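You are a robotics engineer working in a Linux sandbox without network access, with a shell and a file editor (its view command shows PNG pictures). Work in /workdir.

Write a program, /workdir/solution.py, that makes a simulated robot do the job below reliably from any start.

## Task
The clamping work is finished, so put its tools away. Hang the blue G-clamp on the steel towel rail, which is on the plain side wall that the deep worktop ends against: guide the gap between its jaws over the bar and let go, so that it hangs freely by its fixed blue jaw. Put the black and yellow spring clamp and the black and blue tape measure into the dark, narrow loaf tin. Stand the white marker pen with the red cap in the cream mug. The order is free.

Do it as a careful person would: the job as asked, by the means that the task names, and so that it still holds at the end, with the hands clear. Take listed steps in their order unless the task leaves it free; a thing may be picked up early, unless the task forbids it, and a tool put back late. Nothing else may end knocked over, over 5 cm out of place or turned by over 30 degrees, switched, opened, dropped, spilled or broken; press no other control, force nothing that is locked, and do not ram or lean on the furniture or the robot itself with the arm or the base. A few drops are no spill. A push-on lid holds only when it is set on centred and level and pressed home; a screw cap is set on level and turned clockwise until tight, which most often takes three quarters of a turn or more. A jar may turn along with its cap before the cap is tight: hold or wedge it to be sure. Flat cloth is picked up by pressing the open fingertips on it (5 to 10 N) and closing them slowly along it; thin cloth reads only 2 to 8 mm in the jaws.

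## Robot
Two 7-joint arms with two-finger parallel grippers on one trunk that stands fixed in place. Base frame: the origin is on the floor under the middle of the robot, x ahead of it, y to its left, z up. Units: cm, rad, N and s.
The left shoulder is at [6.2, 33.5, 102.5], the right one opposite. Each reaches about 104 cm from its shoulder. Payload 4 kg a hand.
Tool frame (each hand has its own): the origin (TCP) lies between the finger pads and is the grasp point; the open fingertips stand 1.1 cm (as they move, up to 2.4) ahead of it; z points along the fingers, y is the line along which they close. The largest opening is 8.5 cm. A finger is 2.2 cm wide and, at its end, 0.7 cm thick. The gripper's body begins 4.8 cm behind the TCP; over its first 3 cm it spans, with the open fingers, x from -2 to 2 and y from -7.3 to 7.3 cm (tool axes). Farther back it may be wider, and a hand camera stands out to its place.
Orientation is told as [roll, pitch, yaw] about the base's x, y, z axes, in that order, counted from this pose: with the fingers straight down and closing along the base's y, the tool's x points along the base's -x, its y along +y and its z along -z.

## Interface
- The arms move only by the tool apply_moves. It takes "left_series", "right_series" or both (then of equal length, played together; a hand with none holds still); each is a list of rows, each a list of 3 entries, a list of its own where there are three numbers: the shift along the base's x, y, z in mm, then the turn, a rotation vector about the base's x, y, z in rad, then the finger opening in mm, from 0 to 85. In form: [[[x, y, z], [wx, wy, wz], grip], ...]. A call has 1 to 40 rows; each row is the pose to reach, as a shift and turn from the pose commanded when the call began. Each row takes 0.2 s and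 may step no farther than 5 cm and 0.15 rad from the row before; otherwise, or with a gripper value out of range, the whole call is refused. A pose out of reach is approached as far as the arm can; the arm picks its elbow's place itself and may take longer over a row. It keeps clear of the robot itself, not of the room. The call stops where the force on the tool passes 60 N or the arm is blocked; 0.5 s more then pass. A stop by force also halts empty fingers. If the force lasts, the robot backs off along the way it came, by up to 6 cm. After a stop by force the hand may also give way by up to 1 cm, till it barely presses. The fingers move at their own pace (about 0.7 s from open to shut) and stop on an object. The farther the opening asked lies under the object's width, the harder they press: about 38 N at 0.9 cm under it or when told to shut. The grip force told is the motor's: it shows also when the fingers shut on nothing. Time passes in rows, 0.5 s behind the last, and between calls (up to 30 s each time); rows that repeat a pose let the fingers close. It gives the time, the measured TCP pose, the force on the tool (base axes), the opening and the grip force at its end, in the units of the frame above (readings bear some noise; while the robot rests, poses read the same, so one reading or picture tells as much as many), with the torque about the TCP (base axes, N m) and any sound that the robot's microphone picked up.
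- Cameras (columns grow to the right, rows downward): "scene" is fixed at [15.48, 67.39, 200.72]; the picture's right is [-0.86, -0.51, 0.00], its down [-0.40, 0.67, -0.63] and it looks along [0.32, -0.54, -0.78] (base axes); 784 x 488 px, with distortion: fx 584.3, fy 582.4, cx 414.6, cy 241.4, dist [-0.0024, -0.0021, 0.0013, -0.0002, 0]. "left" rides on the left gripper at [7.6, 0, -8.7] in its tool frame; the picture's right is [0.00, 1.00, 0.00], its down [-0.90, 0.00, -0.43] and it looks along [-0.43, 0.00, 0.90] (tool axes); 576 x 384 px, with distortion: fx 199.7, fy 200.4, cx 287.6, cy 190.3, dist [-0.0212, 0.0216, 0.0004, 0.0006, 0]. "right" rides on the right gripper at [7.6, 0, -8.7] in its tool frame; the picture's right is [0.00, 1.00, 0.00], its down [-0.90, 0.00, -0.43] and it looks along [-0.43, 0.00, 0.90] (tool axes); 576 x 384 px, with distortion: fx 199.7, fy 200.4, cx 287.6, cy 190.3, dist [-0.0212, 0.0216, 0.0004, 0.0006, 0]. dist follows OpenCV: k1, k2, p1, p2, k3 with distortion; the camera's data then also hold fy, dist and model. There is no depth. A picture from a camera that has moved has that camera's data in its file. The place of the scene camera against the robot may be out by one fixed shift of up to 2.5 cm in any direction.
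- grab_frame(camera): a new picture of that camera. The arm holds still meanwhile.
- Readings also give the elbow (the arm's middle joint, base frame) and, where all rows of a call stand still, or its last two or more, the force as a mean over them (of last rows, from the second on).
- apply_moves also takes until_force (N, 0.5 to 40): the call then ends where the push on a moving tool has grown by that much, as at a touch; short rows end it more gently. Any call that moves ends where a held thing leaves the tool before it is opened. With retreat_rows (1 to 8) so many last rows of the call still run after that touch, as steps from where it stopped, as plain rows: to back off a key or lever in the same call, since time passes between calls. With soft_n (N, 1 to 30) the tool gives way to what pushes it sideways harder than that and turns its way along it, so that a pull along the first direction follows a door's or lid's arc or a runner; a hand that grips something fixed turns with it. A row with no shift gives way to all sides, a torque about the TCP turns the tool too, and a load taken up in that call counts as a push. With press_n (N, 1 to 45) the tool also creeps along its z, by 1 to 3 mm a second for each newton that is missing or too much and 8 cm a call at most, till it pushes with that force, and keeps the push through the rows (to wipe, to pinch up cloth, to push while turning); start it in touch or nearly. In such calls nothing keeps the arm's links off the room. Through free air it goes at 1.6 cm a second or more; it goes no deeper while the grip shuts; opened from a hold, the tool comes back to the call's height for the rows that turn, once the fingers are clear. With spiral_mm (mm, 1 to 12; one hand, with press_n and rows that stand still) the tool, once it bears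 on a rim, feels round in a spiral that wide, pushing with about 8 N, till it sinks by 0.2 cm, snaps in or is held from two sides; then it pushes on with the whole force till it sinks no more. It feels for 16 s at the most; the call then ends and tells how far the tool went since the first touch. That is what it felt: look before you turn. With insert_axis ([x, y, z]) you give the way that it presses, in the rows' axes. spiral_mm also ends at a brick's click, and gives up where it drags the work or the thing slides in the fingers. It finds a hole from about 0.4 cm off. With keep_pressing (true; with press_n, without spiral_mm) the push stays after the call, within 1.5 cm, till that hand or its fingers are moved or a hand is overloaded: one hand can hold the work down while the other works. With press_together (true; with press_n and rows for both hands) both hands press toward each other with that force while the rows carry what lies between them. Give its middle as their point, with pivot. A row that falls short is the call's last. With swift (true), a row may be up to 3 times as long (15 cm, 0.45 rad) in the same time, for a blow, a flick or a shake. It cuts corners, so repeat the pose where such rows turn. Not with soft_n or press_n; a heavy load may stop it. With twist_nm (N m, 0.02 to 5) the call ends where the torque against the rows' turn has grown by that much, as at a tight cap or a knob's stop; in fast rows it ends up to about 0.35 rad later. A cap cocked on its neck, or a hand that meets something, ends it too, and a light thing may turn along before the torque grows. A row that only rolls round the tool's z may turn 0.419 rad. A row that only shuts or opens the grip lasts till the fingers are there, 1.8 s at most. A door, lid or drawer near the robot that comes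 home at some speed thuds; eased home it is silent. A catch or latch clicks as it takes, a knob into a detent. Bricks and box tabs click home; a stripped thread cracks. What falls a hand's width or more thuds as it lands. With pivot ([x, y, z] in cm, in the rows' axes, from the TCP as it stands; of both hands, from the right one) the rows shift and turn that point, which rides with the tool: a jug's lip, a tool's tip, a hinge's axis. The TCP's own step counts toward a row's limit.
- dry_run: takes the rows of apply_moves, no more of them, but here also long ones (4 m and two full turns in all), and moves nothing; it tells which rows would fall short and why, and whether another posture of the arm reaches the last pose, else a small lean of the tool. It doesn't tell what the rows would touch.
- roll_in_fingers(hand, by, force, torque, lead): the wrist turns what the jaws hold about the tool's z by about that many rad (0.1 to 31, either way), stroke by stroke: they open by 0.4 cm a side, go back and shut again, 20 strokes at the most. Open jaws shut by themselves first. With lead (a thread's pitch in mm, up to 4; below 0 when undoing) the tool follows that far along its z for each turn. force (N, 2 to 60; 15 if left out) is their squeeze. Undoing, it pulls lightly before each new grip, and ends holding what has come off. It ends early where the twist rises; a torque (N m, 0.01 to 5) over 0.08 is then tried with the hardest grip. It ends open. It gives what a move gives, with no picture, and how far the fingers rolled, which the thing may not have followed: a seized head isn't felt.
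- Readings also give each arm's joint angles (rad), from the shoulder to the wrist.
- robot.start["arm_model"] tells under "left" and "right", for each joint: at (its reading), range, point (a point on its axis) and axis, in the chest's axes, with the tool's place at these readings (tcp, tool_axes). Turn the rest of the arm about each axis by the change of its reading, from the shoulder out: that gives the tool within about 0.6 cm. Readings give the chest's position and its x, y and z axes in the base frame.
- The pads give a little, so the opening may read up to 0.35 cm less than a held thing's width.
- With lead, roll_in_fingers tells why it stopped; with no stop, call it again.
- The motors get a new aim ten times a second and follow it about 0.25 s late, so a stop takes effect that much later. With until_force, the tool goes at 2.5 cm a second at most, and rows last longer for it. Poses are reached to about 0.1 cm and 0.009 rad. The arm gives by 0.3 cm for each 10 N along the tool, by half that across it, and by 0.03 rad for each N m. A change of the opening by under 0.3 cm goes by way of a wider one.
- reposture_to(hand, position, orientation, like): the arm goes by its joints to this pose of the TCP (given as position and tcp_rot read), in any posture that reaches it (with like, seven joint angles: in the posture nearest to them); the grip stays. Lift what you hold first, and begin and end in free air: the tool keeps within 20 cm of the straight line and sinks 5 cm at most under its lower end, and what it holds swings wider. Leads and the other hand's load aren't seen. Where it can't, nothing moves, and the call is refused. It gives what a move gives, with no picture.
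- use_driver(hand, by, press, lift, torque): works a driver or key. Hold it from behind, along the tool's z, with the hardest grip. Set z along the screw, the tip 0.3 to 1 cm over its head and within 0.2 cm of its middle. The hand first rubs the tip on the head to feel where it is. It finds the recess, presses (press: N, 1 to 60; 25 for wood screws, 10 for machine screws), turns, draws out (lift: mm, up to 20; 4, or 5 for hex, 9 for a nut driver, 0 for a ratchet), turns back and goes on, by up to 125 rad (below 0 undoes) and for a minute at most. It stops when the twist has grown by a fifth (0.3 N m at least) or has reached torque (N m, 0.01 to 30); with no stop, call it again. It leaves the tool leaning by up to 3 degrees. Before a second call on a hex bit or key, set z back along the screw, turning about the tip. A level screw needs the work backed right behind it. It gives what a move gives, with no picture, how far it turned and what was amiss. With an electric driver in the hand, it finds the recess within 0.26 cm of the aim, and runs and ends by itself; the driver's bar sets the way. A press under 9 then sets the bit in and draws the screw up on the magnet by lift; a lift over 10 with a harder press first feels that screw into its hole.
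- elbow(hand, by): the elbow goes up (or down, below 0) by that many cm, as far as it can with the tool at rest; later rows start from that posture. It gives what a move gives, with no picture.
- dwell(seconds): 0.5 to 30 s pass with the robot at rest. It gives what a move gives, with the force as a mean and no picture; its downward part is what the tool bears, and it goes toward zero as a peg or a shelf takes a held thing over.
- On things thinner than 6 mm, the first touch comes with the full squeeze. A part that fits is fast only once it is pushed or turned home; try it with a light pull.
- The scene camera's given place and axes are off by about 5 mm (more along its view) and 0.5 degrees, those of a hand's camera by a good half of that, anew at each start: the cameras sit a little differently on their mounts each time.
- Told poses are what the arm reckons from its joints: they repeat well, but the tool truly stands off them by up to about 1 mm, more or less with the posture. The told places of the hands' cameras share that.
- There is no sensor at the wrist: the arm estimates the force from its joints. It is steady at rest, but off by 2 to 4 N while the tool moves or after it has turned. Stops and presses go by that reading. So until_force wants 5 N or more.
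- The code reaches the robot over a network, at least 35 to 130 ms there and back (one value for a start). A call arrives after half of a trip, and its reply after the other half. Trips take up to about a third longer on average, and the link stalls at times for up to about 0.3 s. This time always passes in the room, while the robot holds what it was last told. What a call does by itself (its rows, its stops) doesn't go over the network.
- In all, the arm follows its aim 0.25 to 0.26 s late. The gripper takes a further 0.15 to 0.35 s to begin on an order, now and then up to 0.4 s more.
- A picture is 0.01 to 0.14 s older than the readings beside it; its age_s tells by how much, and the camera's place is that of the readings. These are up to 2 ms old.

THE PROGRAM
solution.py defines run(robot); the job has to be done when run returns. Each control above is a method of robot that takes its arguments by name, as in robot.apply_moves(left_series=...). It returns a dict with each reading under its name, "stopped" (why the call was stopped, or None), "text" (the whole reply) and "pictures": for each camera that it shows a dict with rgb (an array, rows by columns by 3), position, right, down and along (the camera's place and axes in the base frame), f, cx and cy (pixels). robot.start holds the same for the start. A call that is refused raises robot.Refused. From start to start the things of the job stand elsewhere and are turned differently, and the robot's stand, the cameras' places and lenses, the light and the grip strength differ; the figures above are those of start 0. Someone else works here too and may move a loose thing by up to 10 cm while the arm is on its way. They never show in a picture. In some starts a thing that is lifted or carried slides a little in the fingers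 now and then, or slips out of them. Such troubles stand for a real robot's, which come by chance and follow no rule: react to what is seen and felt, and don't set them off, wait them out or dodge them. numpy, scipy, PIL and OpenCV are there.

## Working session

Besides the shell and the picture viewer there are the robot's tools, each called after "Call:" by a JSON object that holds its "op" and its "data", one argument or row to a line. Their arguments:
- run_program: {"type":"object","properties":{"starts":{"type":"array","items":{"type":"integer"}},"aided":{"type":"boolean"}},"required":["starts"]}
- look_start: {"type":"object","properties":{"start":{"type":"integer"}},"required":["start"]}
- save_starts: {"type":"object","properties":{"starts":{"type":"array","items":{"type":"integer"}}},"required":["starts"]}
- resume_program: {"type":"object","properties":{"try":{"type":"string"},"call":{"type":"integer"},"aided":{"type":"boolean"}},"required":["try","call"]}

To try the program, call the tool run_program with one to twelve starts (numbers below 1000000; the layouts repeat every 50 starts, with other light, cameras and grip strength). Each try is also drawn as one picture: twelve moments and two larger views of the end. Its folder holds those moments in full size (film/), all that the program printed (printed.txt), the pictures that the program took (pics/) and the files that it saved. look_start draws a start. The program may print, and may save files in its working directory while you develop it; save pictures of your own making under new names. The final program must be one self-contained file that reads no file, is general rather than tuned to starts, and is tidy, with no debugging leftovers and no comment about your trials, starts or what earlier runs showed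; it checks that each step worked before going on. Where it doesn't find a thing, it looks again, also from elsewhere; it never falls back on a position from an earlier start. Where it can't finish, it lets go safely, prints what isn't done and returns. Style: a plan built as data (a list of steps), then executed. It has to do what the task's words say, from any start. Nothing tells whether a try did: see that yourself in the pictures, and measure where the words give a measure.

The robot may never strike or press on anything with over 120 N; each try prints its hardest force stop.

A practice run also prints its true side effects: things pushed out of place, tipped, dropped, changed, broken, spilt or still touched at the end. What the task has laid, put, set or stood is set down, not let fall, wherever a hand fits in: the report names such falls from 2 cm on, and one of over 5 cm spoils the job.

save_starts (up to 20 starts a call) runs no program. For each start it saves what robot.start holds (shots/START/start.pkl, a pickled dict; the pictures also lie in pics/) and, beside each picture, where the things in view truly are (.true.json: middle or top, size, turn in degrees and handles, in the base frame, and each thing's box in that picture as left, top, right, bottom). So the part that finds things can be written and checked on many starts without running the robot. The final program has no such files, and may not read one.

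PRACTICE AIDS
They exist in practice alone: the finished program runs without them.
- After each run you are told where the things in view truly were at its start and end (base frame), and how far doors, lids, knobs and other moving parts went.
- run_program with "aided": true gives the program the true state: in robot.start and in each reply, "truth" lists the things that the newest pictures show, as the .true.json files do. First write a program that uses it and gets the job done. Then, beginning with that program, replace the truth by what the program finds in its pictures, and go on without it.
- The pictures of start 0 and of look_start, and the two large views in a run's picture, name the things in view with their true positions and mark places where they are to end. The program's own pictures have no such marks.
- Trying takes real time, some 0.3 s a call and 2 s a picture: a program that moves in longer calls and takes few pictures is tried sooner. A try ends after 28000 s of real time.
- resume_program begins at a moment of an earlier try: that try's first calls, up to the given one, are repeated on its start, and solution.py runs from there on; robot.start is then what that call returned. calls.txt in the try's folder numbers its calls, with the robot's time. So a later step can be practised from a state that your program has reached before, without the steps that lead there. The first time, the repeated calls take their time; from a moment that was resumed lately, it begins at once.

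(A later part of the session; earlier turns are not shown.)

```bash
cd /workdir && wc -l src/*.py && cat build.sh && diff -r src src_039 | head -200
```

```text
   215 src/a_geometry.py
   177 src/b_robot.py
   162 src/c_shapes.py
   264 src/d_vision.py
    83 src/e_rail.py
   138 src/f_rig.py
   276 src/g_scene.py
   674 src/h_planner.py
   157 src/i_eyes.py
   446 src/j_job.py
  2592 total
#!/bin/bash
cd /workdir; cat src/*.py > solution.py
[ "$1" = dev ] && cat dev_hooks.py >> solution.py
[ -n "$2" ] && cat "$2" >> solution.py
python -c "import ast;ast.parse(open('solution.py').read())" && wc -l solution.py
diff -r src/g_scene.py src_039/g_scene.py
6c6,7
< FAR_REACH = 81.0
---
> WITHIN_REACH = np.array([(x, y) for x in (15, 45, 75, 105) for y in range(-105, 106, 30)
>                          if 15 < np.hypot(x - 6, abs(y) - 33) < 100], float)
14,22d14
< def reach_to(place):
<     """How far a place is from the nearer shoulder, seen from above."""
<     return np.hypot(place[0] - 6, abs(place[1]) - 33)
< 
< 
< WITHIN_REACH = np.array([(x, y) for x in (15, 45, 75, 105) for y in range(-105, 106, 30)
<                          if 15 < reach_to((x, y)) < 100], float)
< 
< 
163c155
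<         if taken or reach_to(place) > 110:
---
>         if taken or np.hypot(place[0] - 6, abs(place[1]) - 33) > 110:
220c212
<     def _tilted(self, shape, yaws, steepest=45):
---
>     def _tilted(self, shape, yaws):
222,223c214,215
<         degrees = yaws, range(-steepest, steepest + 1, 9), range(-24, 25, 12)
<         rest, yaw, a, b = combinations(range(len(shape.rests)), *map(np.radians, degrees))
---
>         rest, yaw, a, b = combinations(range(len(shape.rests)), yaws,
>                                        np.radians(np.arange(-45, 46, 9)), np.radians(np.arange(-24, 25, 12)))
231c223
<         poses, heights, costs = self._tilted(shape, range(0, 360, 30))
---
>         poses, heights, costs = self._tilted(shape, np.radians(np.arange(0, 360, 30)))
251,254c243
<         """The thing is lowered onto the relief; low, roomy places near an end of the tin cost least.
< 
<         A far tin is reached only with the hand leaning, so a flat thing may then go in askew and on edge.
<         """
---
>         """The thing is lowered onto the relief; low, roomy places near an end of the tin cost least."""
256,259c245
<         if len(shape.rests) == 1 and reach_to(self.poses[TIN][:2, 3]) > FAR_REACH:
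<             attitudes, heights, tilts = self._tilted(shape, np.r_[-30:31:15, 150:211:15], steepest=72)
<         else:
<             attitudes, heights, tilts = self._tilted(shape, range(0, 360, 90))
---
>         attitudes, heights, tilts = self._tilted(shape, np.arange(4) * np.pi / 2)
diff -r src/j_job.py src_039/j_job.py
8,11c8,9
< # From how far the rail is looked at in turn, and from which sides until one view bears out its place.
< RAIL_LOOKS = [(48, [(0, 0.8, 0.6), (0.4, 1, 0.3), (-0.4, 1, 0.5)]),
<               (34, [(0.3, 1, 0.1), (-0.3, 1, 0.4), (0.3, 0.7, 0.8)]),
<               (32, [(-0.3, 0.5, 1), (0.3, 0.7, 0.8), (-0.3, 0.8, 0.7)])]
---
> RAIL_LOOKS = [(48, (0, 0.8, 0.6)), (34, (0.3, 1, 0.1)), (32, (-0.3, 0.5, 1)),
>               (36, (-0.3, 1, 0.4)), (36, (0.3, 0.7, 0.8))]
122,127d119
<     def see_rail(self, distance, direction, afresh):
<         """Whether a hand's view bears out the place of the rail, which it also refines."""
<         direction = self.scene.rail[:3, :3] @ direction
<         picture = self.view(self.scene.landmarks(RAIL), distance, direction, masking_loads=True)
<         return picture is not None and self.eyes.add_rail_view(picture, afresh)
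< 
129c121
<         """Fixes the rail from three views; a hand goes nearer only on a view that bore out where it is."""
---
>         """Fixes the rail from three near views."""
132,136c124,134
<         for good, (distance, directions) in enumerate(RAIL_LOOKS):
<             if not any(self.see_rail(distance, direction, afresh=good < 2) for direction in directions):
<                 self.eyes.rail_views = []
<                 raise Setback("the hands' cameras did not bear out the place of the rail")
<         self.scene.doubted.discard(RAIL)
---
>         good = 0
>         for distance, direction in RAIL_LOOKS:
>             direction = self.scene.rail[:3, :3] @ direction
>             picture = self.view(self.scene.landmarks(RAIL), distance, direction, masking_loads=True)
>             if picture and self.eyes.add_rail_view(picture, afresh=good < 2):
>                 good += 1
>             if good == 3:
>                 self.scene.doubted.discard(RAIL)
>                 return
>         self.eyes.rail_views = []
>         raise Setback("the hands' cameras did not bear out the place of the rail")
```

```bash
cd /workdir && cat src/c_shapes.py
```

```text
# ------------------------------------------------------ the things' shapes

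@dataclass
class Part:
    """A convex piece of a thing, with the names of the telling colours that it shows."""
    colour: str
    corners: np.ndarray
    box: Box


def rod(colour, start, end, width, height=None):
    """A straight piece: round if no height is given, else a bar with blunt edges."""
    start, end = np.array(start, float), np.array(end, float)
    along = unit(end - start)
    across = unit(np.cross(Z, along)) if abs(along[2]) < 0.99 else Y
    pose = shift((start + end) / 2)
    pose[:3, :3] = np.stack([along, across, np.cross(along, across)], axis=1)
    half = np.array([np.linalg.norm(end - start), width, height or width]) / 2
    angles = np.linspace(0, 2 * np.pi, 16 if width > 4 else 8, endpoint=False) + np.pi / 8
    ring = np.stack([np.cos(angles), np.sin(angles)], axis=1)
    ring = ring / np.abs(ring).max(axis=1, keepdims=True) if height or width <= 4 else ring
    corners = np.vstack([np.c_[np.full(len(ring), side), ring] for side in (-1, 1)]) * half
    return Part(colour, carry(pose, corners), Box(pose, half, round=height is None))


def rods(colour, line, width, height):
    """Bars along a polyline in the plane z = 0, lapping a little so that bends stay closed."""
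    line = np.c_[line, np.zeros(len(line))]
    return [rod(colour, a - 0.2 * unit(b - a), b + 0.2 * unit(b - a), width, height) for a, b in zip(line, line[1:])]


def block(colour, corners):
    corners = np.array(corners, float)
    low, high = corners.min(axis=0), corners.max(axis=0)
    return Part(colour, corners, Box(shift((low + high) / 2), (high - low) / 2))


@dataclass
class Site:
    """Where a thing can be pinched; bite is how far the fingertips should reach past the point."""
    point: tuple
    closing: tuple
    width: float
    bite: float
    cost: float = 0.0


@dataclass
class Shape:
    """A thing's parts, the colour to seek it by, the attitudes it can rest in and its pinch sites."""
    parts: list
    key: str
    rests: list
    sites: list = field(default_factory=list)
    walls: list = field(default_factory=list)
    weight: float = 1.0
    balance: tuple = (0, 0, 0)
    symmetric: bool = False

    def __post_init__(self):
        self.corners = np.vstack([part.corners for part in self.parts])
        self.spans = np.cumsum([0] + [len(part.corners) for part in self.parts])
        self.middles = np.array([part.box.pose[:3, 3] for part in self.parts])
        self.colours = sorted({colour for part in self.parts for colour in part.colour.split()})
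        self.paints = [[float(colour in part.colour.split()) for colour in self.colours] for part in self.parts]
        self.centre = (self.corners.min(axis=0) + self.corners.max(axis=0)) / 2
        self.radius = np.linalg.norm(self.corners - self.centre, axis=1).max()
        halfway = [(part.corners + middle) / 2 for part, middle in zip(self.parts, self.middles)]
        points = np.vstack([self.corners, self.middles] + halfway)
        spread = np.unique(np.round(points / 2.2), axis=0, return_index=True)[1]
        self.balls = np.c_[points[spread], np.full(len(spread), 0.8)]

    def solids(self, pose):
        return [box.at(pose) for box in self.walls or [part.box for part in self.parts]]


def displacement(shape, start, end):
    """How far the farthest-moved corner of a thing goes between two poses."""
    ends = [end, end @ turn(Z, np.pi)] if shape.symmetric else [end]
    return min(np.linalg.norm(carry(each, shape.corners) - carry(start, shape.corners), axis=1).max() for each in ends)


def g_clamp_shape():
    """x runs from the screw's handle to the fixed jaw, y from the jaws to the spine."""
    line = [(-3.6, -1.2), (-3.6, 1.1), (-2.85, 3.0), (-0.95, 3.75), (6.2, 3.75), (8.1, 3.0), (8.85, 1.1), (8.85, -2.0)]
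    parts = rods("blue", line, 2.2, 1.5) + [
        rod("blue", (7.6, -2.3, 0), (8.7, -2.3, 0), 2.2), rod("blue", (-4.8, -2.3, 0), (-2.5, -2.3, 0), 2.4),
        rod("steel", (-9.7, -2.3, 0), (-4.8, -2.3, 0), 1.2), rod("steel", (-2.5, -2.3, 0), (1.9, -2.3, 0), 1.2),
        rod("steel", (1.9, -2.3, 0), (2.8, -2.3, 0), 2.2), rod("steel", (-9.1, -5.0, 0), (-9.1, 1.0, 0), 0.6)]
    across_all = [Site((x, 0.98, 0), Y, 7.7, 1.8) for x in (-0.7, -0.2, 0.4)]
    on_spine = [Site((x, 3.75, 0), Y, 2.2, 1.5, 1.5) for x in (1.1, 2.4, 3.6, 4.6)]
    sites = across_all + on_spine + [Site((-3.6, 0.1, 0), X, 2.3, 1.5, 1.5)]
    rests = [shift(0, 0, 1.05) @ turn(X, roll) for roll in (-0.1, np.pi + 0.1)]
    return Shape(parts, "blue", rests, sites, weight=7.0, balance=(1.0, 0.5, 0))


def spring_clamp_shape():
    """x runs from the handles to the jaws."""
    parts = [rod("yellow", (5.5, 0, 0), (7.55, 0, 0), 1.45, 2.0), rod("", (0.6, 0, -1.1), (0.6, 0, 1.1), 1.4)]
    for side in (-1, 1):
        parts += rods("dark", np.array([(-3.4, 3.0), (0, 2.2), (4.2, 2.0), (6.0, 1.2)]) * [1, side], 1.45, 1.9)
        parts += [rod("yellow", (-7.7, 3.9 * side, 0), (-3.1, 3.6 * side, 0), 1.15, 2.1),
                  rod("dark", (-6.3, 3.35 * side, 0), (-3.4, 2.7 * side, 0), 0.7, 1.7)]
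    sites = [Site((x, side * y, 0), unit((0.23 * side, 1, 0)), 1.5, 1.1, cost)
             for side in (-1, 1) for x, y, cost in ((-2.1, 2.7, 0.0), (-5.2, 3.5, 3.5))]
    return Shape(parts, "yellow", [shift(0, 0, 1.25)], sites + [Site((1, 0, 0), Y, 5.95, 1.1, 0.3)])


def tape_shape():
    """It stands on its flat side; y is the axis of its spool."""
    arc = np.linspace(0, np.pi, 9)
    crown = [(x, y, z) for x, z in zip(3.3 * np.cos(arc) - 0.1, 3.2 * np.sin(arc) + 0.1) for y in (-1.5, 1.5)]
    base = [(x, y, -3.2) for x in np.linspace(-3.4, 3.3, 5) for y in (-1.5, 0, 1.5)]
    parts = [block("dark", crown + base),
             rod("blue", (-0.2, -1.7, 0.1), (-0.2, -1.5, 0.1), 5.2),
             rod("blue", (-0.2, 1.5, 0.1), (-0.2, 1.7, 0.1), 5.2),
             rod("blue", (1.3, 0, 3.2), (2.6, 0, 2.4), 1.5, 0.6),
             rod("", (-2.1, -1.8, 0.1), (1.7, -1.8, 0.1), 0.1, 2.3),
             rod("", (-1.2, 1.9, 0.4), (0.8, 1.9, 0.4), 0.1, 4.4)]
    lying = [shift(0, 0, 1.7) @ turn(X, side * np.pi / 2) for side in (-1, 1)]
    sites = [Site((0, 0, 0.8), Y, 3.5, 1.7), Site((0, 0, 1.8), Y, 3.5, 1.5, 0.8),
             Site((0, 0, -0.8), X, 7.1, 1.2, 1.8), Site((0, 0, 0), Z, 6.7, 1.2, 1.2)]
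    return Shape(parts, "blue", [shift(0, 0, 3.3)] + lying, sites, weight=2.0)


def marker_shape():
    """x runs from the foot to the cap."""
    parts = [rod("red", (1.9, 0, 0), (6.6, 0, 0), 1.7), rod("red red-dot", (-6.75, 0, 0), (-6.1, 0, 0), 1.4)]
    parts += [rod("white", (x, 0, 0), (x + 2.6, 0, 0), 1.6) for x in (-6.1, -3.5, -0.9)]
    sites = [Site((x, 0, 0), Y, 1.8, 1.0, cost) for x, cost in ((4.6, 0.0), (3.6, 0.1), (-4.6, 0.2))]
    return Shape(parts, "red", [shift(0, 0, 0.9)], sites, weight=0.3)


def tin_shape():
    """x runs along the tin; the origin is on the worktop."""
    def outline(x, y, z):
        return [(sx * (x - a), sy * (y - b), z)
                for sx in (-1, 1) for sy in (-1, 1) for a, b in ((0, 1), (0.3, 0.3), (1, 0))]

    parts = [block("dark", outline(10.7, 4.8, 0) + outline(12.35, 6.4, 6.9)),
             block("dark hollow", outline(11.6, 5.65, 7))]
    walls = [Box(shift(0, 0, -0.8), (11, 5, 0.2))]
    for yaw, out, half in ((0, 11.6, 6.4), (1, 5.65, 12.35), (2, 11.6, 6.4), (3, 5.65, 12.35)):
        side = turn(Z, yaw * np.pi / 2)
        walls += [Box(side @ shift(out - 0.4, 0, 3.5) @ turn(Y, 0.16), (0.15, half, 3.5)),
                  Box(side @ shift(out + 0.38, 0, 6.7), (0.38, half, 0.3))]
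    return Shape(parts, "dark", [np.eye(4)], walls=walls, symmetric=True)


def mug_shape():
    """x points to the handle; the origin is on the worktop."""
    handle = [(3.8, 0, 8.0), (6.3, 0, 7.9), (7.2, 0, 6.2), (6.3, 0, 3.6), (3.8, 0, 2.4)]
    parts = [rod("cream", (0, 0, 0.2), (0, 0, 9.5), 7.8), rod("cream shaded", (0, 0, 9.4), (0, 0, 9.5), 6.8)]
    return Shape(parts + [rod("cream", a, b, 1.4, 0.9) for a, b in zip(handle, handle[1:])], "cream", [np.eye(4)])


G_CLAMP, SPRING_CLAMP, TAPE, MARKER, TIN, MUG = (
    "G-clamp", "spring clamp", "tape measure", "marker pen", "loaf tin", "mug")
SHAPES = {G_CLAMP: g_clamp_shape(), SPRING_CLAMP: spring_clamp_shape(), TAPE: tape_shape(),
          MARKER: marker_shape(), TIN: tin_shape(), MUG: mug_shape()}
```

```bash
cd /workdir && cat src/h_planner.py
```

```text
# ------------------------------------------------------------------ planning

PARKED = np.array([0, -0.25, 0, 1.25, 0, 1.85, 1.6])
PLAY = 2.0
HANDOVER_COST = 2.5
# A grasp that costs more is worth sliding a thing for, or dragging it; each such move raises that bar.
SHUNT_COST, DRAG_COST, MOVE_COST = 12.0, 15.5, 1.2
EASY_REACH = 68.0
EASY_SQUEEZE = 13.0
TIP_GAP = -0.05


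def opening_for(width):
    """How far the fingers open to take or release something so wide."""
    return np.minimum(width + PLAY, WIDE_OPEN)


@dataclass
class Grasps:
    """Tool poses in a thing's frame, with the width that each pinches and how far the fingertips reach past it."""
    tools: np.ndarray
    widths: np.ndarray
    bites: np.ndarray
    costs: np.ndarray

    def __getitem__(self, index):
        return Grasps(self.tools[index], self.widths[index], self.bites[index], self.costs[index])

    def load(self, name, index):
        return Load(name, inverse(self.tools[index]), self.bites[index])

    @property
    def openings(self):
        return opening_for(self.widths)

    def strain(self, shape, poses):
        """Cost of the squeeze that keeps the thing from turning in each grasp; the poses broadcast against the grasps.

        Flat pads resist a turn in the thing's own plane far better than one out of it.
        """
        pads = self.tools[:, :3, 3] + (fingertip(self.widths) - 1.2)[:, None] * self.tools[:, :3, 2]
        x, y, _ = (shape.balance - pads).T * shape.weight / EASY_SQUEEZE
        up = np.moveaxis(poses[..., 2, :3], -1, 0)
        return (x * x + y * y) * up[2] ** 2 + (0.3 * (x * up[1] - y * up[0])) ** 2

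    def pull(self, shape, poses):
        """Cost of the share of the thing's weight that draws it out toward the fingertips."""
        down = -(poses[..., 2, :3] * self.tools[:, :3, 2]).sum(axis=-1)
        return shape.weight * np.maximum(down - 0.3, 0)

    def frailty(self, shape):
        """Cost of carrying a heavy thing by a narrow part, which can roll between the pads, or with their very tips."""
        return 0.12 * (shape.weight / self.widths) ** 2 + 0.26 * (shape.weight * np.maximum(1.05 - self.bites, 0)) ** 2


def room_to_enter(shape, tools, width):
    """How far the hand keeps off a thing as it comes in to each grasp, opened for a width."""
    balls = np.vstack([finger_balls(opening_for(width)), HAND_BODY])
    ways = tools[:, None] @ shift(-np.arange(0, 6, 0.7)[:, None] * Z)
    return clearance(ways, balls, shape.solids(np.eye(4)), 1.0).min(axis=1)


def site_grasps(shape):
    """Every approach to every site that keeps the open hand off the thing."""
    angle, flip = combinations(np.radians(np.arange(0, 360, 12)), [0, np.pi])
    rows = []
    for site in shape.sites:
        frame = facing(site.point, Z if abs(site.closing[2]) < 0.5 else X, site.closing) @ turn(Z, -np.pi / 2)
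        tools = frame @ turn(Y, angle) @ turn(Z, flip) @ shift(0, 0, site.bite - fingertip(site.width))
        free = room_to_enter(shape, tools, site.width)
        rows += [(tool, site.width, site.bite, site.cost + 0.5 * max(0.6 - room, 0))
                 for tool, room in zip(tools, free) if room > 0.15]
    return Grasps(*map(np.array, zip(*rows)))


def hand_gaps(first, second):
    """Clearance between two hands on one thing, for each pair of their grasps."""
    a, b = ([carry_balls(tool, hand_balls(opening)) for tool, opening in zip(each.tools, each.openings)]
            for each in (first, second))
    starts, b = np.cumsum([0] + [len(balls) for balls in b[:-1]]), np.vstack(b)
    return np.array([np.minimum.reduceat(Cluster(balls).distance(b[:, :3]) - b[:, 3], starts) for balls in a])


def cheapest_path(nodes, costs, true_cost, familiar):
    """The nodes on a cheap way from the first to the second.

    Only edges that come into question are worked out. The others count as ever dearer, except among the first,
    familiar nodes.
    """
    checked, strange = np.zeros(costs.shape, bool), np.indices(costs.shape).max(axis=0) >= familiar
    for caution in np.linspace(0, 4, 1500):
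        reckoned = costs * (1 + caution * (strange & ~checked))
        before, path = dijkstra(reckoned, indices=0, return_predecessors=True)[1], [1]
        while path[0] > 0:
            path.insert(0, before[path[0]])
        if path[0] < 0:
            break
        unchecked = [edge for edge in zip(path, path[1:]) if not checked[edge]]
        if not unchecked:
            return nodes[path]
        a, b = min(unchecked, key=min)
        costs[a, b] = costs[b, a] = true_cost(nodes[a], nodes[b])
        checked[a, b] = checked[b, a] = True
    return None


@dataclass
class Stroke:
    """Straight moves of one hand through its key poses, begun in a given posture."""
    hand: str
    keys: np.ndarray
    posture: np.ndarray
    width: float
    cost: float = 0.0
    index: int = 0

    @property
    def opening(self):
        return opening_for(self.width)


@dataclass
class Options:
    """Many possible strokes: their costs so far, the widths and weight that they pinch, and their key poses."""
    costs: np.ndarray
    widths: np.ndarray
    weight: float
    keys: callable


class Planner:
    """Chooses grasps, places, viewpoints and ways that the arms can reach without touching anything."""

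    def __init__(self, rig, scene):
        self.rig, self.scene = rig, scene
        self.random = np.random.default_rng(0)
        self.site_grasps = {name: site_grasps(shape) for name, shape in SHAPES.items() if shape.sites}
        self.onward, self.tried_holds = {}, {name: [] for name in SHAPES}
        self.waypoints = {hand: PARKED[None] for hand in HANDS}
        self.parked = {hand: Stroke(hand, arm.chain(PARKED[None])[2], PARKED, WIDE_OPEN)
                       for hand, arm in rig.arms.items()}

    def _usual_room(self, hand):
        """The room as it is while the other arm is parked."""
        return self.scene.room() + [Cluster(self.sweep(self.parked[other(hand)]) + [0, 0, 0, 3])]

    def _present_room(self, hand):
        return self.scene.room() + [Cluster(self.rig.cluster(other(hand)).balls + [0, 0, 0, 3])]

    def _mount(self, hand):
        return Box(shift(self.rig.arms[hand].shoulder - 10 * Z), (7, 7, 18))

    def _bay(self, hand):
        """The space beside and behind the place where an arm parks."""
        return Box(shift(-30, 125 * np.sign(self.rig.arms[hand].shoulder[1]), 100), (50, 100, 200))

    def _postures(self, hand, keys, weight, solids, origin=None):
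        """For each series of tool poses, the cost of the best way to hold the arm, and its first posture.

        origin is the posture that a load is carried from or to, if that is not the present one.
        """
        arm = self.rig.arms[hand]
        q = arm.postures(keys.reshape(-1, 4, 4)).reshape(keys.shape[:2] + (-1, 7))
        places, axes, _ = arm.chain(q[:, :, :len(arm.SWIVELS)])
        room = np.tile(gap(arm.links(places), arm.RADII, solids, care=8.0).min(axis=1), 4)
        margin = arm.margin(q).min(axis=1)
        jump = abs(np.diff(q, axis=1)).max(axis=(1, 3), initial=0)
        change = abs(q[:, 0] - (self.rig.joints(hand) if origin is None else origin))
        toil = 0.12 if origin is not None or hand in self.rig.loads else 0.03
        costs = np.tile(0.3 * arm.SWIVELS ** 2 + arm.overload(places, axes, weight).max(axis=1), 4)
        costs += 0.4 * np.sqrt(change.max(axis=-1)) + toil * change.sum(axis=-1)
        costs += 2 * np.maximum(0.45 - margin, 0) + 0.1 * (8 - room) + 0.3 * jump
        costs[(margin < 0.12) | (room < 2) | (jump > 1.0)] = np.inf
        best = costs.argmin(axis=1)
        return costs.min(axis=1), q[np.arange(len(q)), 0, best]

    def _rate(self, hand, options, solids, groups=None, room=None):
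        """Total costs and postures of the options, worked out until each group's best is known.

        Each batch takes in the most promising ones, and a thinning sample of the rest.
        """
        arm, room = self.rig.arms[hand], room or self._usual_room(hand)
        groups = np.zeros(len(options.costs), int) if groups is None else groups
        waiting = np.argsort(options.costs)[:np.isfinite(options.costs).sum()]
        best, totals, postures = np.full(groups.max(initial=0) + 1, np.inf), np.full(len(groups), np.inf), {}
        for _ in range(60):
            if not len(waiting):
                break
            ranks = np.arange(min(len(waiting), 250))
            ranks += ((len(waiting) - len(ranks)) * (ranks / 250) ** 4).astype(int)
            batch, waiting = waiting[ranks], np.delete(waiting, ranks)
            keys = options.keys(batch)
            steps = keys[:, :-1, None] + np.diff(keys, axis=1)[:, :, None] * np.arange(3)[:, None, None] / 3
            steps = np.concatenate([steps.reshape(len(keys), -1, 4, 4), keys[:, -1:]], axis=1)
            free = np.where(arm.slack(arm.wrists(keys)).min(axis=1) > 1.2, 1.5, -1.0)
            checks = [(HAND_BODY, room + solids + [self._mount(hand)], 0.7, True)]
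            checks += [(finger_balls(opening_for(width)), self.scene.fittings() + solids, 0.0,
                        options.widths[batch] == width) for width in np.unique(options.widths[batch])]
            for balls, against, spare, chosen in checks:
                chosen = chosen & (free > 0.2)
                least = clearance(steps[chosen], balls, against, 2.2).min(axis=1)
                free[chosen] = np.minimum(free[chosen], least - spare)
            batch, keys, free = (each[free > 0.2] for each in (batch, keys, free))
            if len(batch):
                costs, q = self._postures(hand, keys, options.weight, room + solids)
                totals[batch] = options.costs[batch] + costs + 0.6 * (1.5 - free) ** 2
                postures.update(zip(batch, q))
                np.minimum.at(best, groups[batch], totals[batch])
                waiting = waiting[options.costs[waiting] + 0.5 < best[groups[waiting]]]
        return totals, postures

    def _traced(self, hand, keys, q, solids):
        """The exact first posture, if the arm can follow the keys from it."""
        arm = self.rig.arms[hand]
        q, reached = arm.follow(q, keys[0], rounds=8)
        way = [q]
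        for pose in [pose for a, b in zip(keys, keys[1:]) for pose in between(a, b, 3.0, 0.15)]:
            q, arrived = arm.follow(q, pose)
            way.append(q)
            reached &= arrived
        places, _, poses = arm.chain(np.array(way))
        room = min(gap(arm.links(places), arm.RADII, solids).min(),
                   arm.own_gap(places, poses, self.rig.burden(hand)).min())
        return way[0] if reached and arm.margin(np.array(way)).min() > 0.06 and room > 1 else None

    def _strokes(self, hand, options, totals, postures, room=None):
        """The rated options that bear a close check, best first."""
        for index in np.argsort(totals)[:min(25, np.isfinite(totals).sum())]:
            keys = options.keys(np.array([index]))[0]
            posture = self._traced(hand, keys, postures[index], room or self._usual_room(hand))
            if posture is not None:
                yield Stroke(hand, keys, posture, options.widths[index], totals[index], index)

    def _best(self, hand, options, solids, room):
        """The best of the options to which the arm has a way from where it is."""
        strokes = self._strokes(hand, options, *self._rate(hand, options, solids, room=room), room)
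        return next((stroke for stroke in islice(strokes, 7)
                     if self.route(hand, stroke.posture, rounds=1) is not None), None)

    def _pinches(self, name):
        """Grasps from above with the fingertips no lower than the worktop: their tool poses, and how each holds."""
        pose, shape, grasps = self.scene.poses[name], SHAPES[name], self.site_grasps[name]
        tools = pose @ grasps.tools
        from_above = np.flatnonzero((tools[:, 2, 2] < -0.55) & (abs(tools[:, 2, 1]) < 0.3))
        index, roll = combinations(from_above, np.radians(np.arange(-24, 25, 6)))
        grasps, tools = grasps[index], tools[index]
        points = tools[:, :3, 3] + (fingertip(grasps.widths) - grasps.bites)[:, None] * tools[:, :3, 2]
        faces = points[:, 2] + np.outer([-0.5, 0.5], grasps.widths * tools[:, 2, 1])
        tools = about(points, (roll - np.arcsin(tools[:, 2, 1]))[:, None] * unit(np.cross(tools[:, :3, 1], Z))) @ tools
        lowest = np.minimum(*[tools[:, 2, 3] + fingertip(opening) * tools[:, 2, 2] - 1.1 * abs(tools[:, 2, 0])
                              - (opening / 2 + 0.7) * abs(tools[:, 2, 1])
                              for opening in (grasps.widths, grasps.openings)])
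        back = np.maximum(WORKTOP + TIP_GAP - lowest, 0) / -tools[:, 2, 2]
        tools, grasps.tools = (each @ shift(-back[:, None] * Z) for each in (tools, grasps.tools))
        tips = tools[:, 2, 3] + fingertip(grasps.widths) * tools[:, 2, 2]
        tips = tips + np.outer([-0.5, 0.5], grasps.widths * tools[:, 2, 1])
        grasps.bites = (faces - tips).min(axis=0) + 0.6 * abs(tools[:, 2, 0])
        room = np.zeros(len(tools))
        for width in np.unique(grasps.widths):
            room[grasps.widths == width] = room_to_enter(shape, inverse(pose) @ tools[grasps.widths == width], width)
        grasps.costs += (1 + shape.weight) * np.maximum(0.83 - grasps.bites, 0) ** 2 + 0.5 * (1 + tools[:, 2, 2])
        grasps.costs += (1 + shape.weight + 6 * np.maximum(0.8 - room, 0)) * abs(roll)
        for held, width in self.tried_holds[name]:
            grasps.costs += 0.7 * (apart(grasps.tools, inverse(held))[1] < 0.5) + 0.5 * (grasps.widths == width)
        useful = (grasps.bites > -0.2) & (room > 0.2)
        return tools[useful], grasps[useful]

    def _liftings(self, name):
        """The tool poses in which each hold takes up a thing's weight, and those holds.

        Where its weight would twist it, it is reared up on its far end. A shallow hold does not carry a heavy
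        thing safely.
        """
        pose, shape = self.scene.poses[name], SHAPES[name]
        tools, holds = self._pinches(name)
        index, rear = combinations(np.arange(len(tools)), np.radians([0, 40, 65, 78]))
        useful = (rear == 0) | (holds.strain(shape, pose)[index] > 1.2)
        tools, holds, rear = tools[index[useful]], holds[index[useful]], rear[useful]
        pads = tools[:, :3, 3] + tools[:, :3, 2]
        axes = unit(np.cross(Z, carry(pose, np.array([shape.balance]))[0] - pads))
        motions = np.stack([about(pads, share * rear[:, None] * axes) for share in np.linspace(0, 1, 5)], axis=1)
        sunk = WORKTOP - carry(motions @ pose, shape.corners[::3])[..., 2].min(axis=-1)
        strain = holds.strain(shape, motions[:, -1] @ pose)
        shallow = 0.13 * shape.weight ** 2 * ramp(holds.bites, 0.75, 0.62)
        holds.costs += strain + 2 * np.maximum(strain - 1.2, 0) + 0.8 * rear + shallow
        return shift((sunk - sunk[:, :1])[..., None] * Z) @ motions @ tools[:, None], holds

    def _pick_options(self, hand, name, liftings, holds):
< truncated lines 291-440 >
...n(shape, pose)
        pinching = {hand: self._if_reached(hand, motions[:, -1:, None] @ tools[:, None], holds.costs) for hand in HANDS}
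        onward = 3 * np.maximum(gains, near @ gains / near.sum(axis=1).max(initial=1))
        either = np.hstack(list(pinching.values())) / 2
        step = np.where(np.linalg.norm(places, axis=1) > 11, 4, np.inf)
        for _ in range(2):
            by_hold = (either + onward[:, None]).min(axis=0, initial=np.inf)
            onward = np.minimum(onward, step + (either + by_hold).min(axis=1))
        for hand in HANDS:
            totals = self._if_reached(hand, tools[:, None], pinching[hand] + (costs + onward)[:, None])
            motion, hold = np.unravel_index(np.argsort(totals, axis=None)[:6000], totals.shape)
            raised = shift(0.4 * Z) @ tools[hold]
            way = [tools[hold], raised, *np.moveaxis(motions[motion] @ raised[:, None], 1, 0)]
            keys = np.stack(self._way_in(hand, way[0]) + way + [self.above(hand, way[-1])], axis=1)
            options = Options(totals[motion, hold], holds.widths[hold], 0.0, keys.__getitem__)
            yield from (stroke for stroke in self._first(hand, name, options) if stroke.cost < 0)

    def _first(self, hand, name, options):
        """A list with the best of the options, if any of them is possible."""
        return list(islice(self._strokes(hand, options, *self._rate(hand, options, self.scene.solids(name))), 1))

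    def approach(self, name, home, moves):
        """The stroke that picks a thing up, with its load; or one that first moves it to where a grasp is better.

        moves is how often it has been moved already.
        """
        stroke, load = self.pick(name, home)
        limit = (stroke.cost if stroke else np.inf) - MOVE_COST * moves
        if self.scene.bench is not None and limit > SHUNT_COST:
            better = list(self._shunts(name, home, min(limit, 18)))
            if not better and limit > DRAG_COST and self._remoteness(self.scene.poses[name]) > EASY_REACH:
                better = [drag for hand in HANDS for drag in self._first(hand, name, self._drag_options(hand, name))]
            if better:
                return min(better, key=lambda each: each.cost), None
        if not stroke:
            raise DeadEnd(f"no grasp of the {name} leads to the {home}")
        return stroke, load

    def still_clear(self, stroke, name):
        """Whether a stroke still keeps the hand off everything but the named thing."""
        way = np.concatenate([between(a, b, 1.0, 0.1) for a, b in zip(stroke.keys, stroke.keys[1:])])
        balls = np.vstack([finger_balls(stroke.opening), HAND_BODY])
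        return clearance(way, balls, self.scene.solids(name) + self.scene.fittings()).min() > 0

    def _present_grasp(self, hand):
        load = self.rig.loads[hand]
        return Grasps(*(np.array([each]) for each in (inverse(load.pose), self.rig.opening(hand), load.bite, 0.0)))

    def place(self, hand, home, begun=None):
        """The best stroke that brings the hand's load home, if there is one; a begun one is not given up lightly."""
        name = self.rig.loads[hand].name
        options = self._place_options(hand, name, self.scene.goals(name, home), self._present_grasp(hand))
        if begun:
            options.costs[begun.index] -= 0.7
        return self._best(hand, options, self.scene.solids(name), self._present_room(hand))

    def handover(self, giver, home, limit, last):
        """Strokes of giver and taker, and the taker's load, if that costs under the limit.

        Unless this is the last handover, it may be a step toward another.
        """
        name, taker = self.rig.loads[giver].name, other(giver)
        grasps, goals, found = self.site_grasps[name], self.scene.goals(name, home), []
        direct, indirect = self._onward_costs(taker, name, home)
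        indirect = indirect + (np.inf if last else 0)
        costs = self._passing_costs(name, self._present_grasp(giver), np.minimum(direct, indirect))[0]
        for index in np.argsort(costs)[:min(14, (costs < limit).sum())]:
            options = self._place_options(taker, name, goals, grasps[[index]])
            placing = next(self._strokes(taker, options, *self._rate(taker, options, self.scene.solids(name))), None)
            if placing or np.isfinite(indirect[index]):
                strokes = self._meeting(giver, grasps[[index]], placing if direct[index] < indirect[index] else None)
                if strokes:
                    found.append((costs[index] + strokes[0].cost, *strokes, grasps.load(name, index)))
            if len(found) == 6:
                break
        return min(found, key=lambda each: each[0])[1:] if found else None

    def _meeting_poses(self, present, final, count=12000):
        """Random poses for a thing between the arms: any way up, as it is held now, or as it is to end."""
        spread = self.random.uniform(0, 1, (count, 1)) * self.random.normal(size=(2, count, 3))
        poses = spin(1.5 * spread[0]) @ present
        poses[::2] = turn(Z, self.random.uniform(0, 2 * np.pi, count // 2)) @ spin(0.6 * spread[0, ::2]) @ final
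        poses[:, :3, 3] = self.random.uniform([36, -30, 108], [82, 30, 130], (count, 3))
        poses[1::6, :3, 3] = present[:3, 3] + 12 * spread[1, 1::6]
        return poses

    def _meeting(self, giver, taking, placing):
        """Strokes in which the giver offers its load and the taker grasps it, well placed for the next stroke."""
        name, taker, present = self.rig.loads[giver].name, other(giver), self.rig.held(giver)
        grasps = {giver: self._present_grasp(giver), taker: taking}
        origins = {giver: self.rig.joints(giver), taker: placing.posture if placing else None}
        poses = self._meeting_poses(present, placing.keys[3] @ inverse(taking.tools[0]) if placing else present)
        room, keys, postures = self.scene.room() + self.scene.no_fly(), {}, {}
        distance, angle = apart(present, poses)
        carriage = 0.02 * distance + 0.5 * angle + self.scene.exposure(poses, caution=10)
        totals = grasps[giver].frailty(SHAPES[name]) * carriage
        totals += 1.5 * self.scene.exposure(poses)
        for hand, backs in ((giver, [[0], [-8]]), (taker, [[-8], [0]])):
            arm, keys[hand] = self.rig.arms[hand], poses[:, None] @ grasps[hand].tools @ shift(backs * Z)
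            wrists = arm.wrists(keys[hand])
            crossing = np.maximum(15 - wrists[:, 0, 1] * np.sign(arm.shoulder[1]), 0)
            totals += 2 * self._risk(name, grasps[hand], poses) + 0.05 * crossing
            totals[(arm.slack(wrists).min(axis=1) < 4) | (wrists[:, 0, 2] < WORKTOP + 16)] = np.inf
        totals[clearance(poses, SHAPES[name].balls, room) < 4] = np.inf
        chosen = np.argsort(totals)[:400]
        for hand, origin in origins.items():
            costs, postures[hand] = self._postures(hand, keys[hand][chosen], SHAPES[name].weight, room, origin)
            if origin is not None:
                tools = self.rig.arms[hand].chain(np.linspace(origin, postures[hand], 9))[2]
                costs += 0.4 * self._hazard(name, grasps[hand], tools).mean(axis=0)
            totals[chosen] += costs
        for i in np.argsort(totals[chosen])[:min(30, np.isfinite(totals[chosen]).sum())]:
            strokes = []
            for hand, grasp in grasps.items():
                solids = room + [Cluster(self.rig.arms[other(hand)].balls(postures[other(hand)][i]) + [0, 0, 0, 4])]
                series = keys[hand][chosen[i]]
                posture = self._traced(hand, series, postures[hand][i], solids)
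                if posture is not None and clearance(series, hand_balls(grasp.openings[0]), solids).min() > 2:
                    strokes.append(Stroke(hand, series, posture, grasp.widths[0], totals[chosen[i]]))
            if len(strokes) == 2:
                return strokes
        return None

    def sweep(self, stroke):
        """Balls around all that an arm passes through in a stroke."""
        arm, q, balls = self.rig.arms[stroke.hand], stroke.posture, []
        for key in stroke.keys:
            q = arm.follow(q, key, rounds=8)[0]
            balls += [arm.balls(q), carry_balls(key, hand_balls(stroke.opening))]
        return np.vstack(balls)

    def viewpoint(self, hand, points, distance, direction, leeway=np.pi, beside=None, count=5000):
        """A pose from which the hand's camera sees the points, from about the given distance and direction.

        leeway is the largest angle off that direction; beside is a stroke that the other arm is about to make.
        """
        arm, middle, burden = self.rig.arms[hand], points.mean(axis=0), self.rig.burden(hand)
        wanted = unit(unit(direction) + self.random.normal(size=(count, 3)) * self.random.uniform(0, 0.7, (count, 1)))
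        reach = self.random.uniform(0.9, 1.3, count) + self.random.exponential(0.15, count)
        cameras = facing(middle + wanted * distance * reach[:, None], -wanted, self.random.normal(size=(count, 3)))
        cameras = cameras @ spin(self.random.uniform([-0.55, -0.4, 0], [0.05, 0.4, 0], (count, 3)))
        tools = cameras @ inverse(CAMERA_IN_TOOL)
        rival = self.sweep(beside) if beside else self.rig.cluster(other(hand)).balls
        rays = unit(carry(inverse(cameras), points))
        seen = (abs(rays[..., 0]) < 1.25 * rays[..., 2]) & (abs(rays[..., 1]) < 0.85 * rays[..., 2])
        seen &= ~hidden(CAMERA_IN_TOOL[None, :3, 3], carry(inverse(tools), points), burden)
        seen &= ~hidden(cameras[:, :3, 3], points[None], rival[::2])
        askew = np.arccos(np.clip(wanted @ unit(direction), -1, 1))
        costs = 4 * (1 - seen.mean(axis=1)) + 1.5 * askew + 1.5 * reach + 0.3 * self._present_hazard(hand, tools)
        solids = self.scene.solids() + self.scene.no_fly()
        room = self._present_room(hand) + [Cluster(rival + [0, 0, 0, 7]), self._bay(other(hand))]
        costs[(seen.mean(axis=1) < 0.5) | (askew > leeway) | (arm.slack(arm.wrists(tools)) < 3)] = np.inf
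        fair = np.flatnonzero(np.isfinite(costs))
        costs[fair[clearance(tools[fair], burden, room + solids) < 3]] = np.inf
        openings = np.full(count, self.rig.opening(hand))
        options = Options(costs, openings, self.rig.weight(hand), lambda batch: tools[batch, None])
        return self._best(hand, options, solids, room)

    def _hazard(self, name, grasp, tools):
        """How far each tool pose puts a held thing at risk; that counts most where it would fall badly."""
        shape, poses = SHAPES[name], tools @ inverse(grasp.tools[0])
        overtaxed = np.maximum(grasp.strain(shape, poses) - 0.35, 0)
        falling = 10 * (overtaxed + grasp.pull(shape, poses)) + 0.6 * grasp.frailty(shape)
        return overtaxed + 2 * overtaxed ** 2 + self.scene.exposure(poses) * falling

    def _present_hazard(self, hand, tools):
        load = self.rig.loads.get(hand)
        return self._hazard(load.name, self._present_grasp(hand), tools) if load else np.zeros(tools.shape[:-2])

    def route(self, hand, goal, rounds=4):
        """Postures from the present one to the goal, between which the joints can go straight, if there are any."""
        arm, start, burden = self.rig.arms[hand], self.rig.joints(hand), self.rig.burden(hand)
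        solids = self.scene.room() + self.scene.solids() + [self.rig.cluster(other(hand))]

        def room(q):
            places, _, poses = arm.chain(q)
            return np.min([gap(arm.links(places), arm.RADII, solids) - 1, arm.own_gap(places, poses, burden),
                           clearance(poses, burden, solids + self.scene.no_fly() + [self._mount(hand)])], axis=0)

        def hazard(q):
            places, axes, poses = arm.chain(q)
            return self._present_hazard(hand, poses) + 3 * arm.overload(places, axes, self.rig.weight(hand))

        ends = np.array([start, goal])
        tight = room(ends)[:, None] - 0.3

        def effort(a, b):
            """The length of a straight piece, weighted by its hazard; zero if it is blocked."""
            way = np.linspace(a, b, 3 + int(abs(b - a).sum() / 0.08))
            passable = (room(way) > np.minimum((tight + 8 * cdist(ends, way, "chebyshev")).min(axis=0), 3.0)).all()
            return passable * (np.linalg.norm(b - a) * (1 + hazard(way).mean()) + 0.3)

        if 0 < effort(start, goal) < np.linalg.norm(goal - start) + 0.5:
            self._remember(hand, ends)
            return ends
        path = None
        for _ in range(rounds):
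            nearby = self._postures_near(hand, ends if path is None else path)
            known, fresh = (each[(arm.margin(each) > 0.15) & (room(each) > 3.2)]
                            for each in (self.waypoints[hand], nearby))
            nodes = np.vstack([ends, known, fresh[np.argsort(hazard(fresh) // 3, kind="stable")[:150]]])
            hazards = sum(hazard(nodes + share * (nodes[:, None] - nodes)) for share in (0.1, 0.3, 0.5)) / 8
            found = cheapest_path(nodes, cdist(nodes, nodes) * (1 + hazards + hazards.T) + 0.3, effort, 2 + len(known))
            if found is not None:
                path = found
                self._remember(hand, path)
                if hazard(np.linspace(path[:-1], path[1:], 12)).max() < 3:
                    break
        return path

    def _remember(self, hand, path):
        """Keeps the postures of a free way for later searches."""
        older = self.waypoints[hand][cdist(self.waypoints[hand], path).min(axis=1) > 0.05]
        self.waypoints[hand] = np.vstack([path, older[:35]])

    def _postures_near(self, hand, way, count=900):
        """Random postures about a way: drawn toward the open air, to just above its start or to just before its end.

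        Half of them hold a load the same way up as at the end.
        """
        arm, legs = self.rig.arms[hand], self.random.integers(len(way) - 1, size=count)
        samples = way[legs] + (way[legs + 1] - way[legs]) * self.random.uniform(-0.4, 1.4, (count, 1)).clip(0, 1)
        samples += self.random.normal(size=samples.shape) * self.random.uniform(0, 0.9, (count, 1)) ** 2
        poses = arm.chain(samples)[2]
        open_air = self.random.normal(arm.shoulder * [1, 0.6, 1] + [35, 0, 35], 14, (count, 3))
        poses[:, :3, 3] += self.random.uniform(-0.3, 1, (count, 1)).clip(0) * (open_air - poses[:, :3, 3])
        first, last = arm.chain(way[[0, -1]])[2]
        if hand in self.rig.loads:
            up = poses[::2, :3, :3] @ last[2, :3]
            poses[::2] = about(poses[::2, :3, 3], unit(np.cross(up, Z)) * np.arccos(up[:, 2:].clip(-1, 1))) @ poses[::2]
        poses[::5, :3, 3] = self.random.normal(first[:3, 3] + 9 * Z, 4, (count // 5, 3))
        raised = shift(self.random.normal(8 * Z, 4, (count // 10, 3))) @ last
        poses[1::10] = raised @ shift(self.random.uniform(-20, 6, (count // 10, 1)).clip(max=0) * Z)
        samples[1::10] = way[-1]
        return arm.follow(samples, poses)[0]
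```

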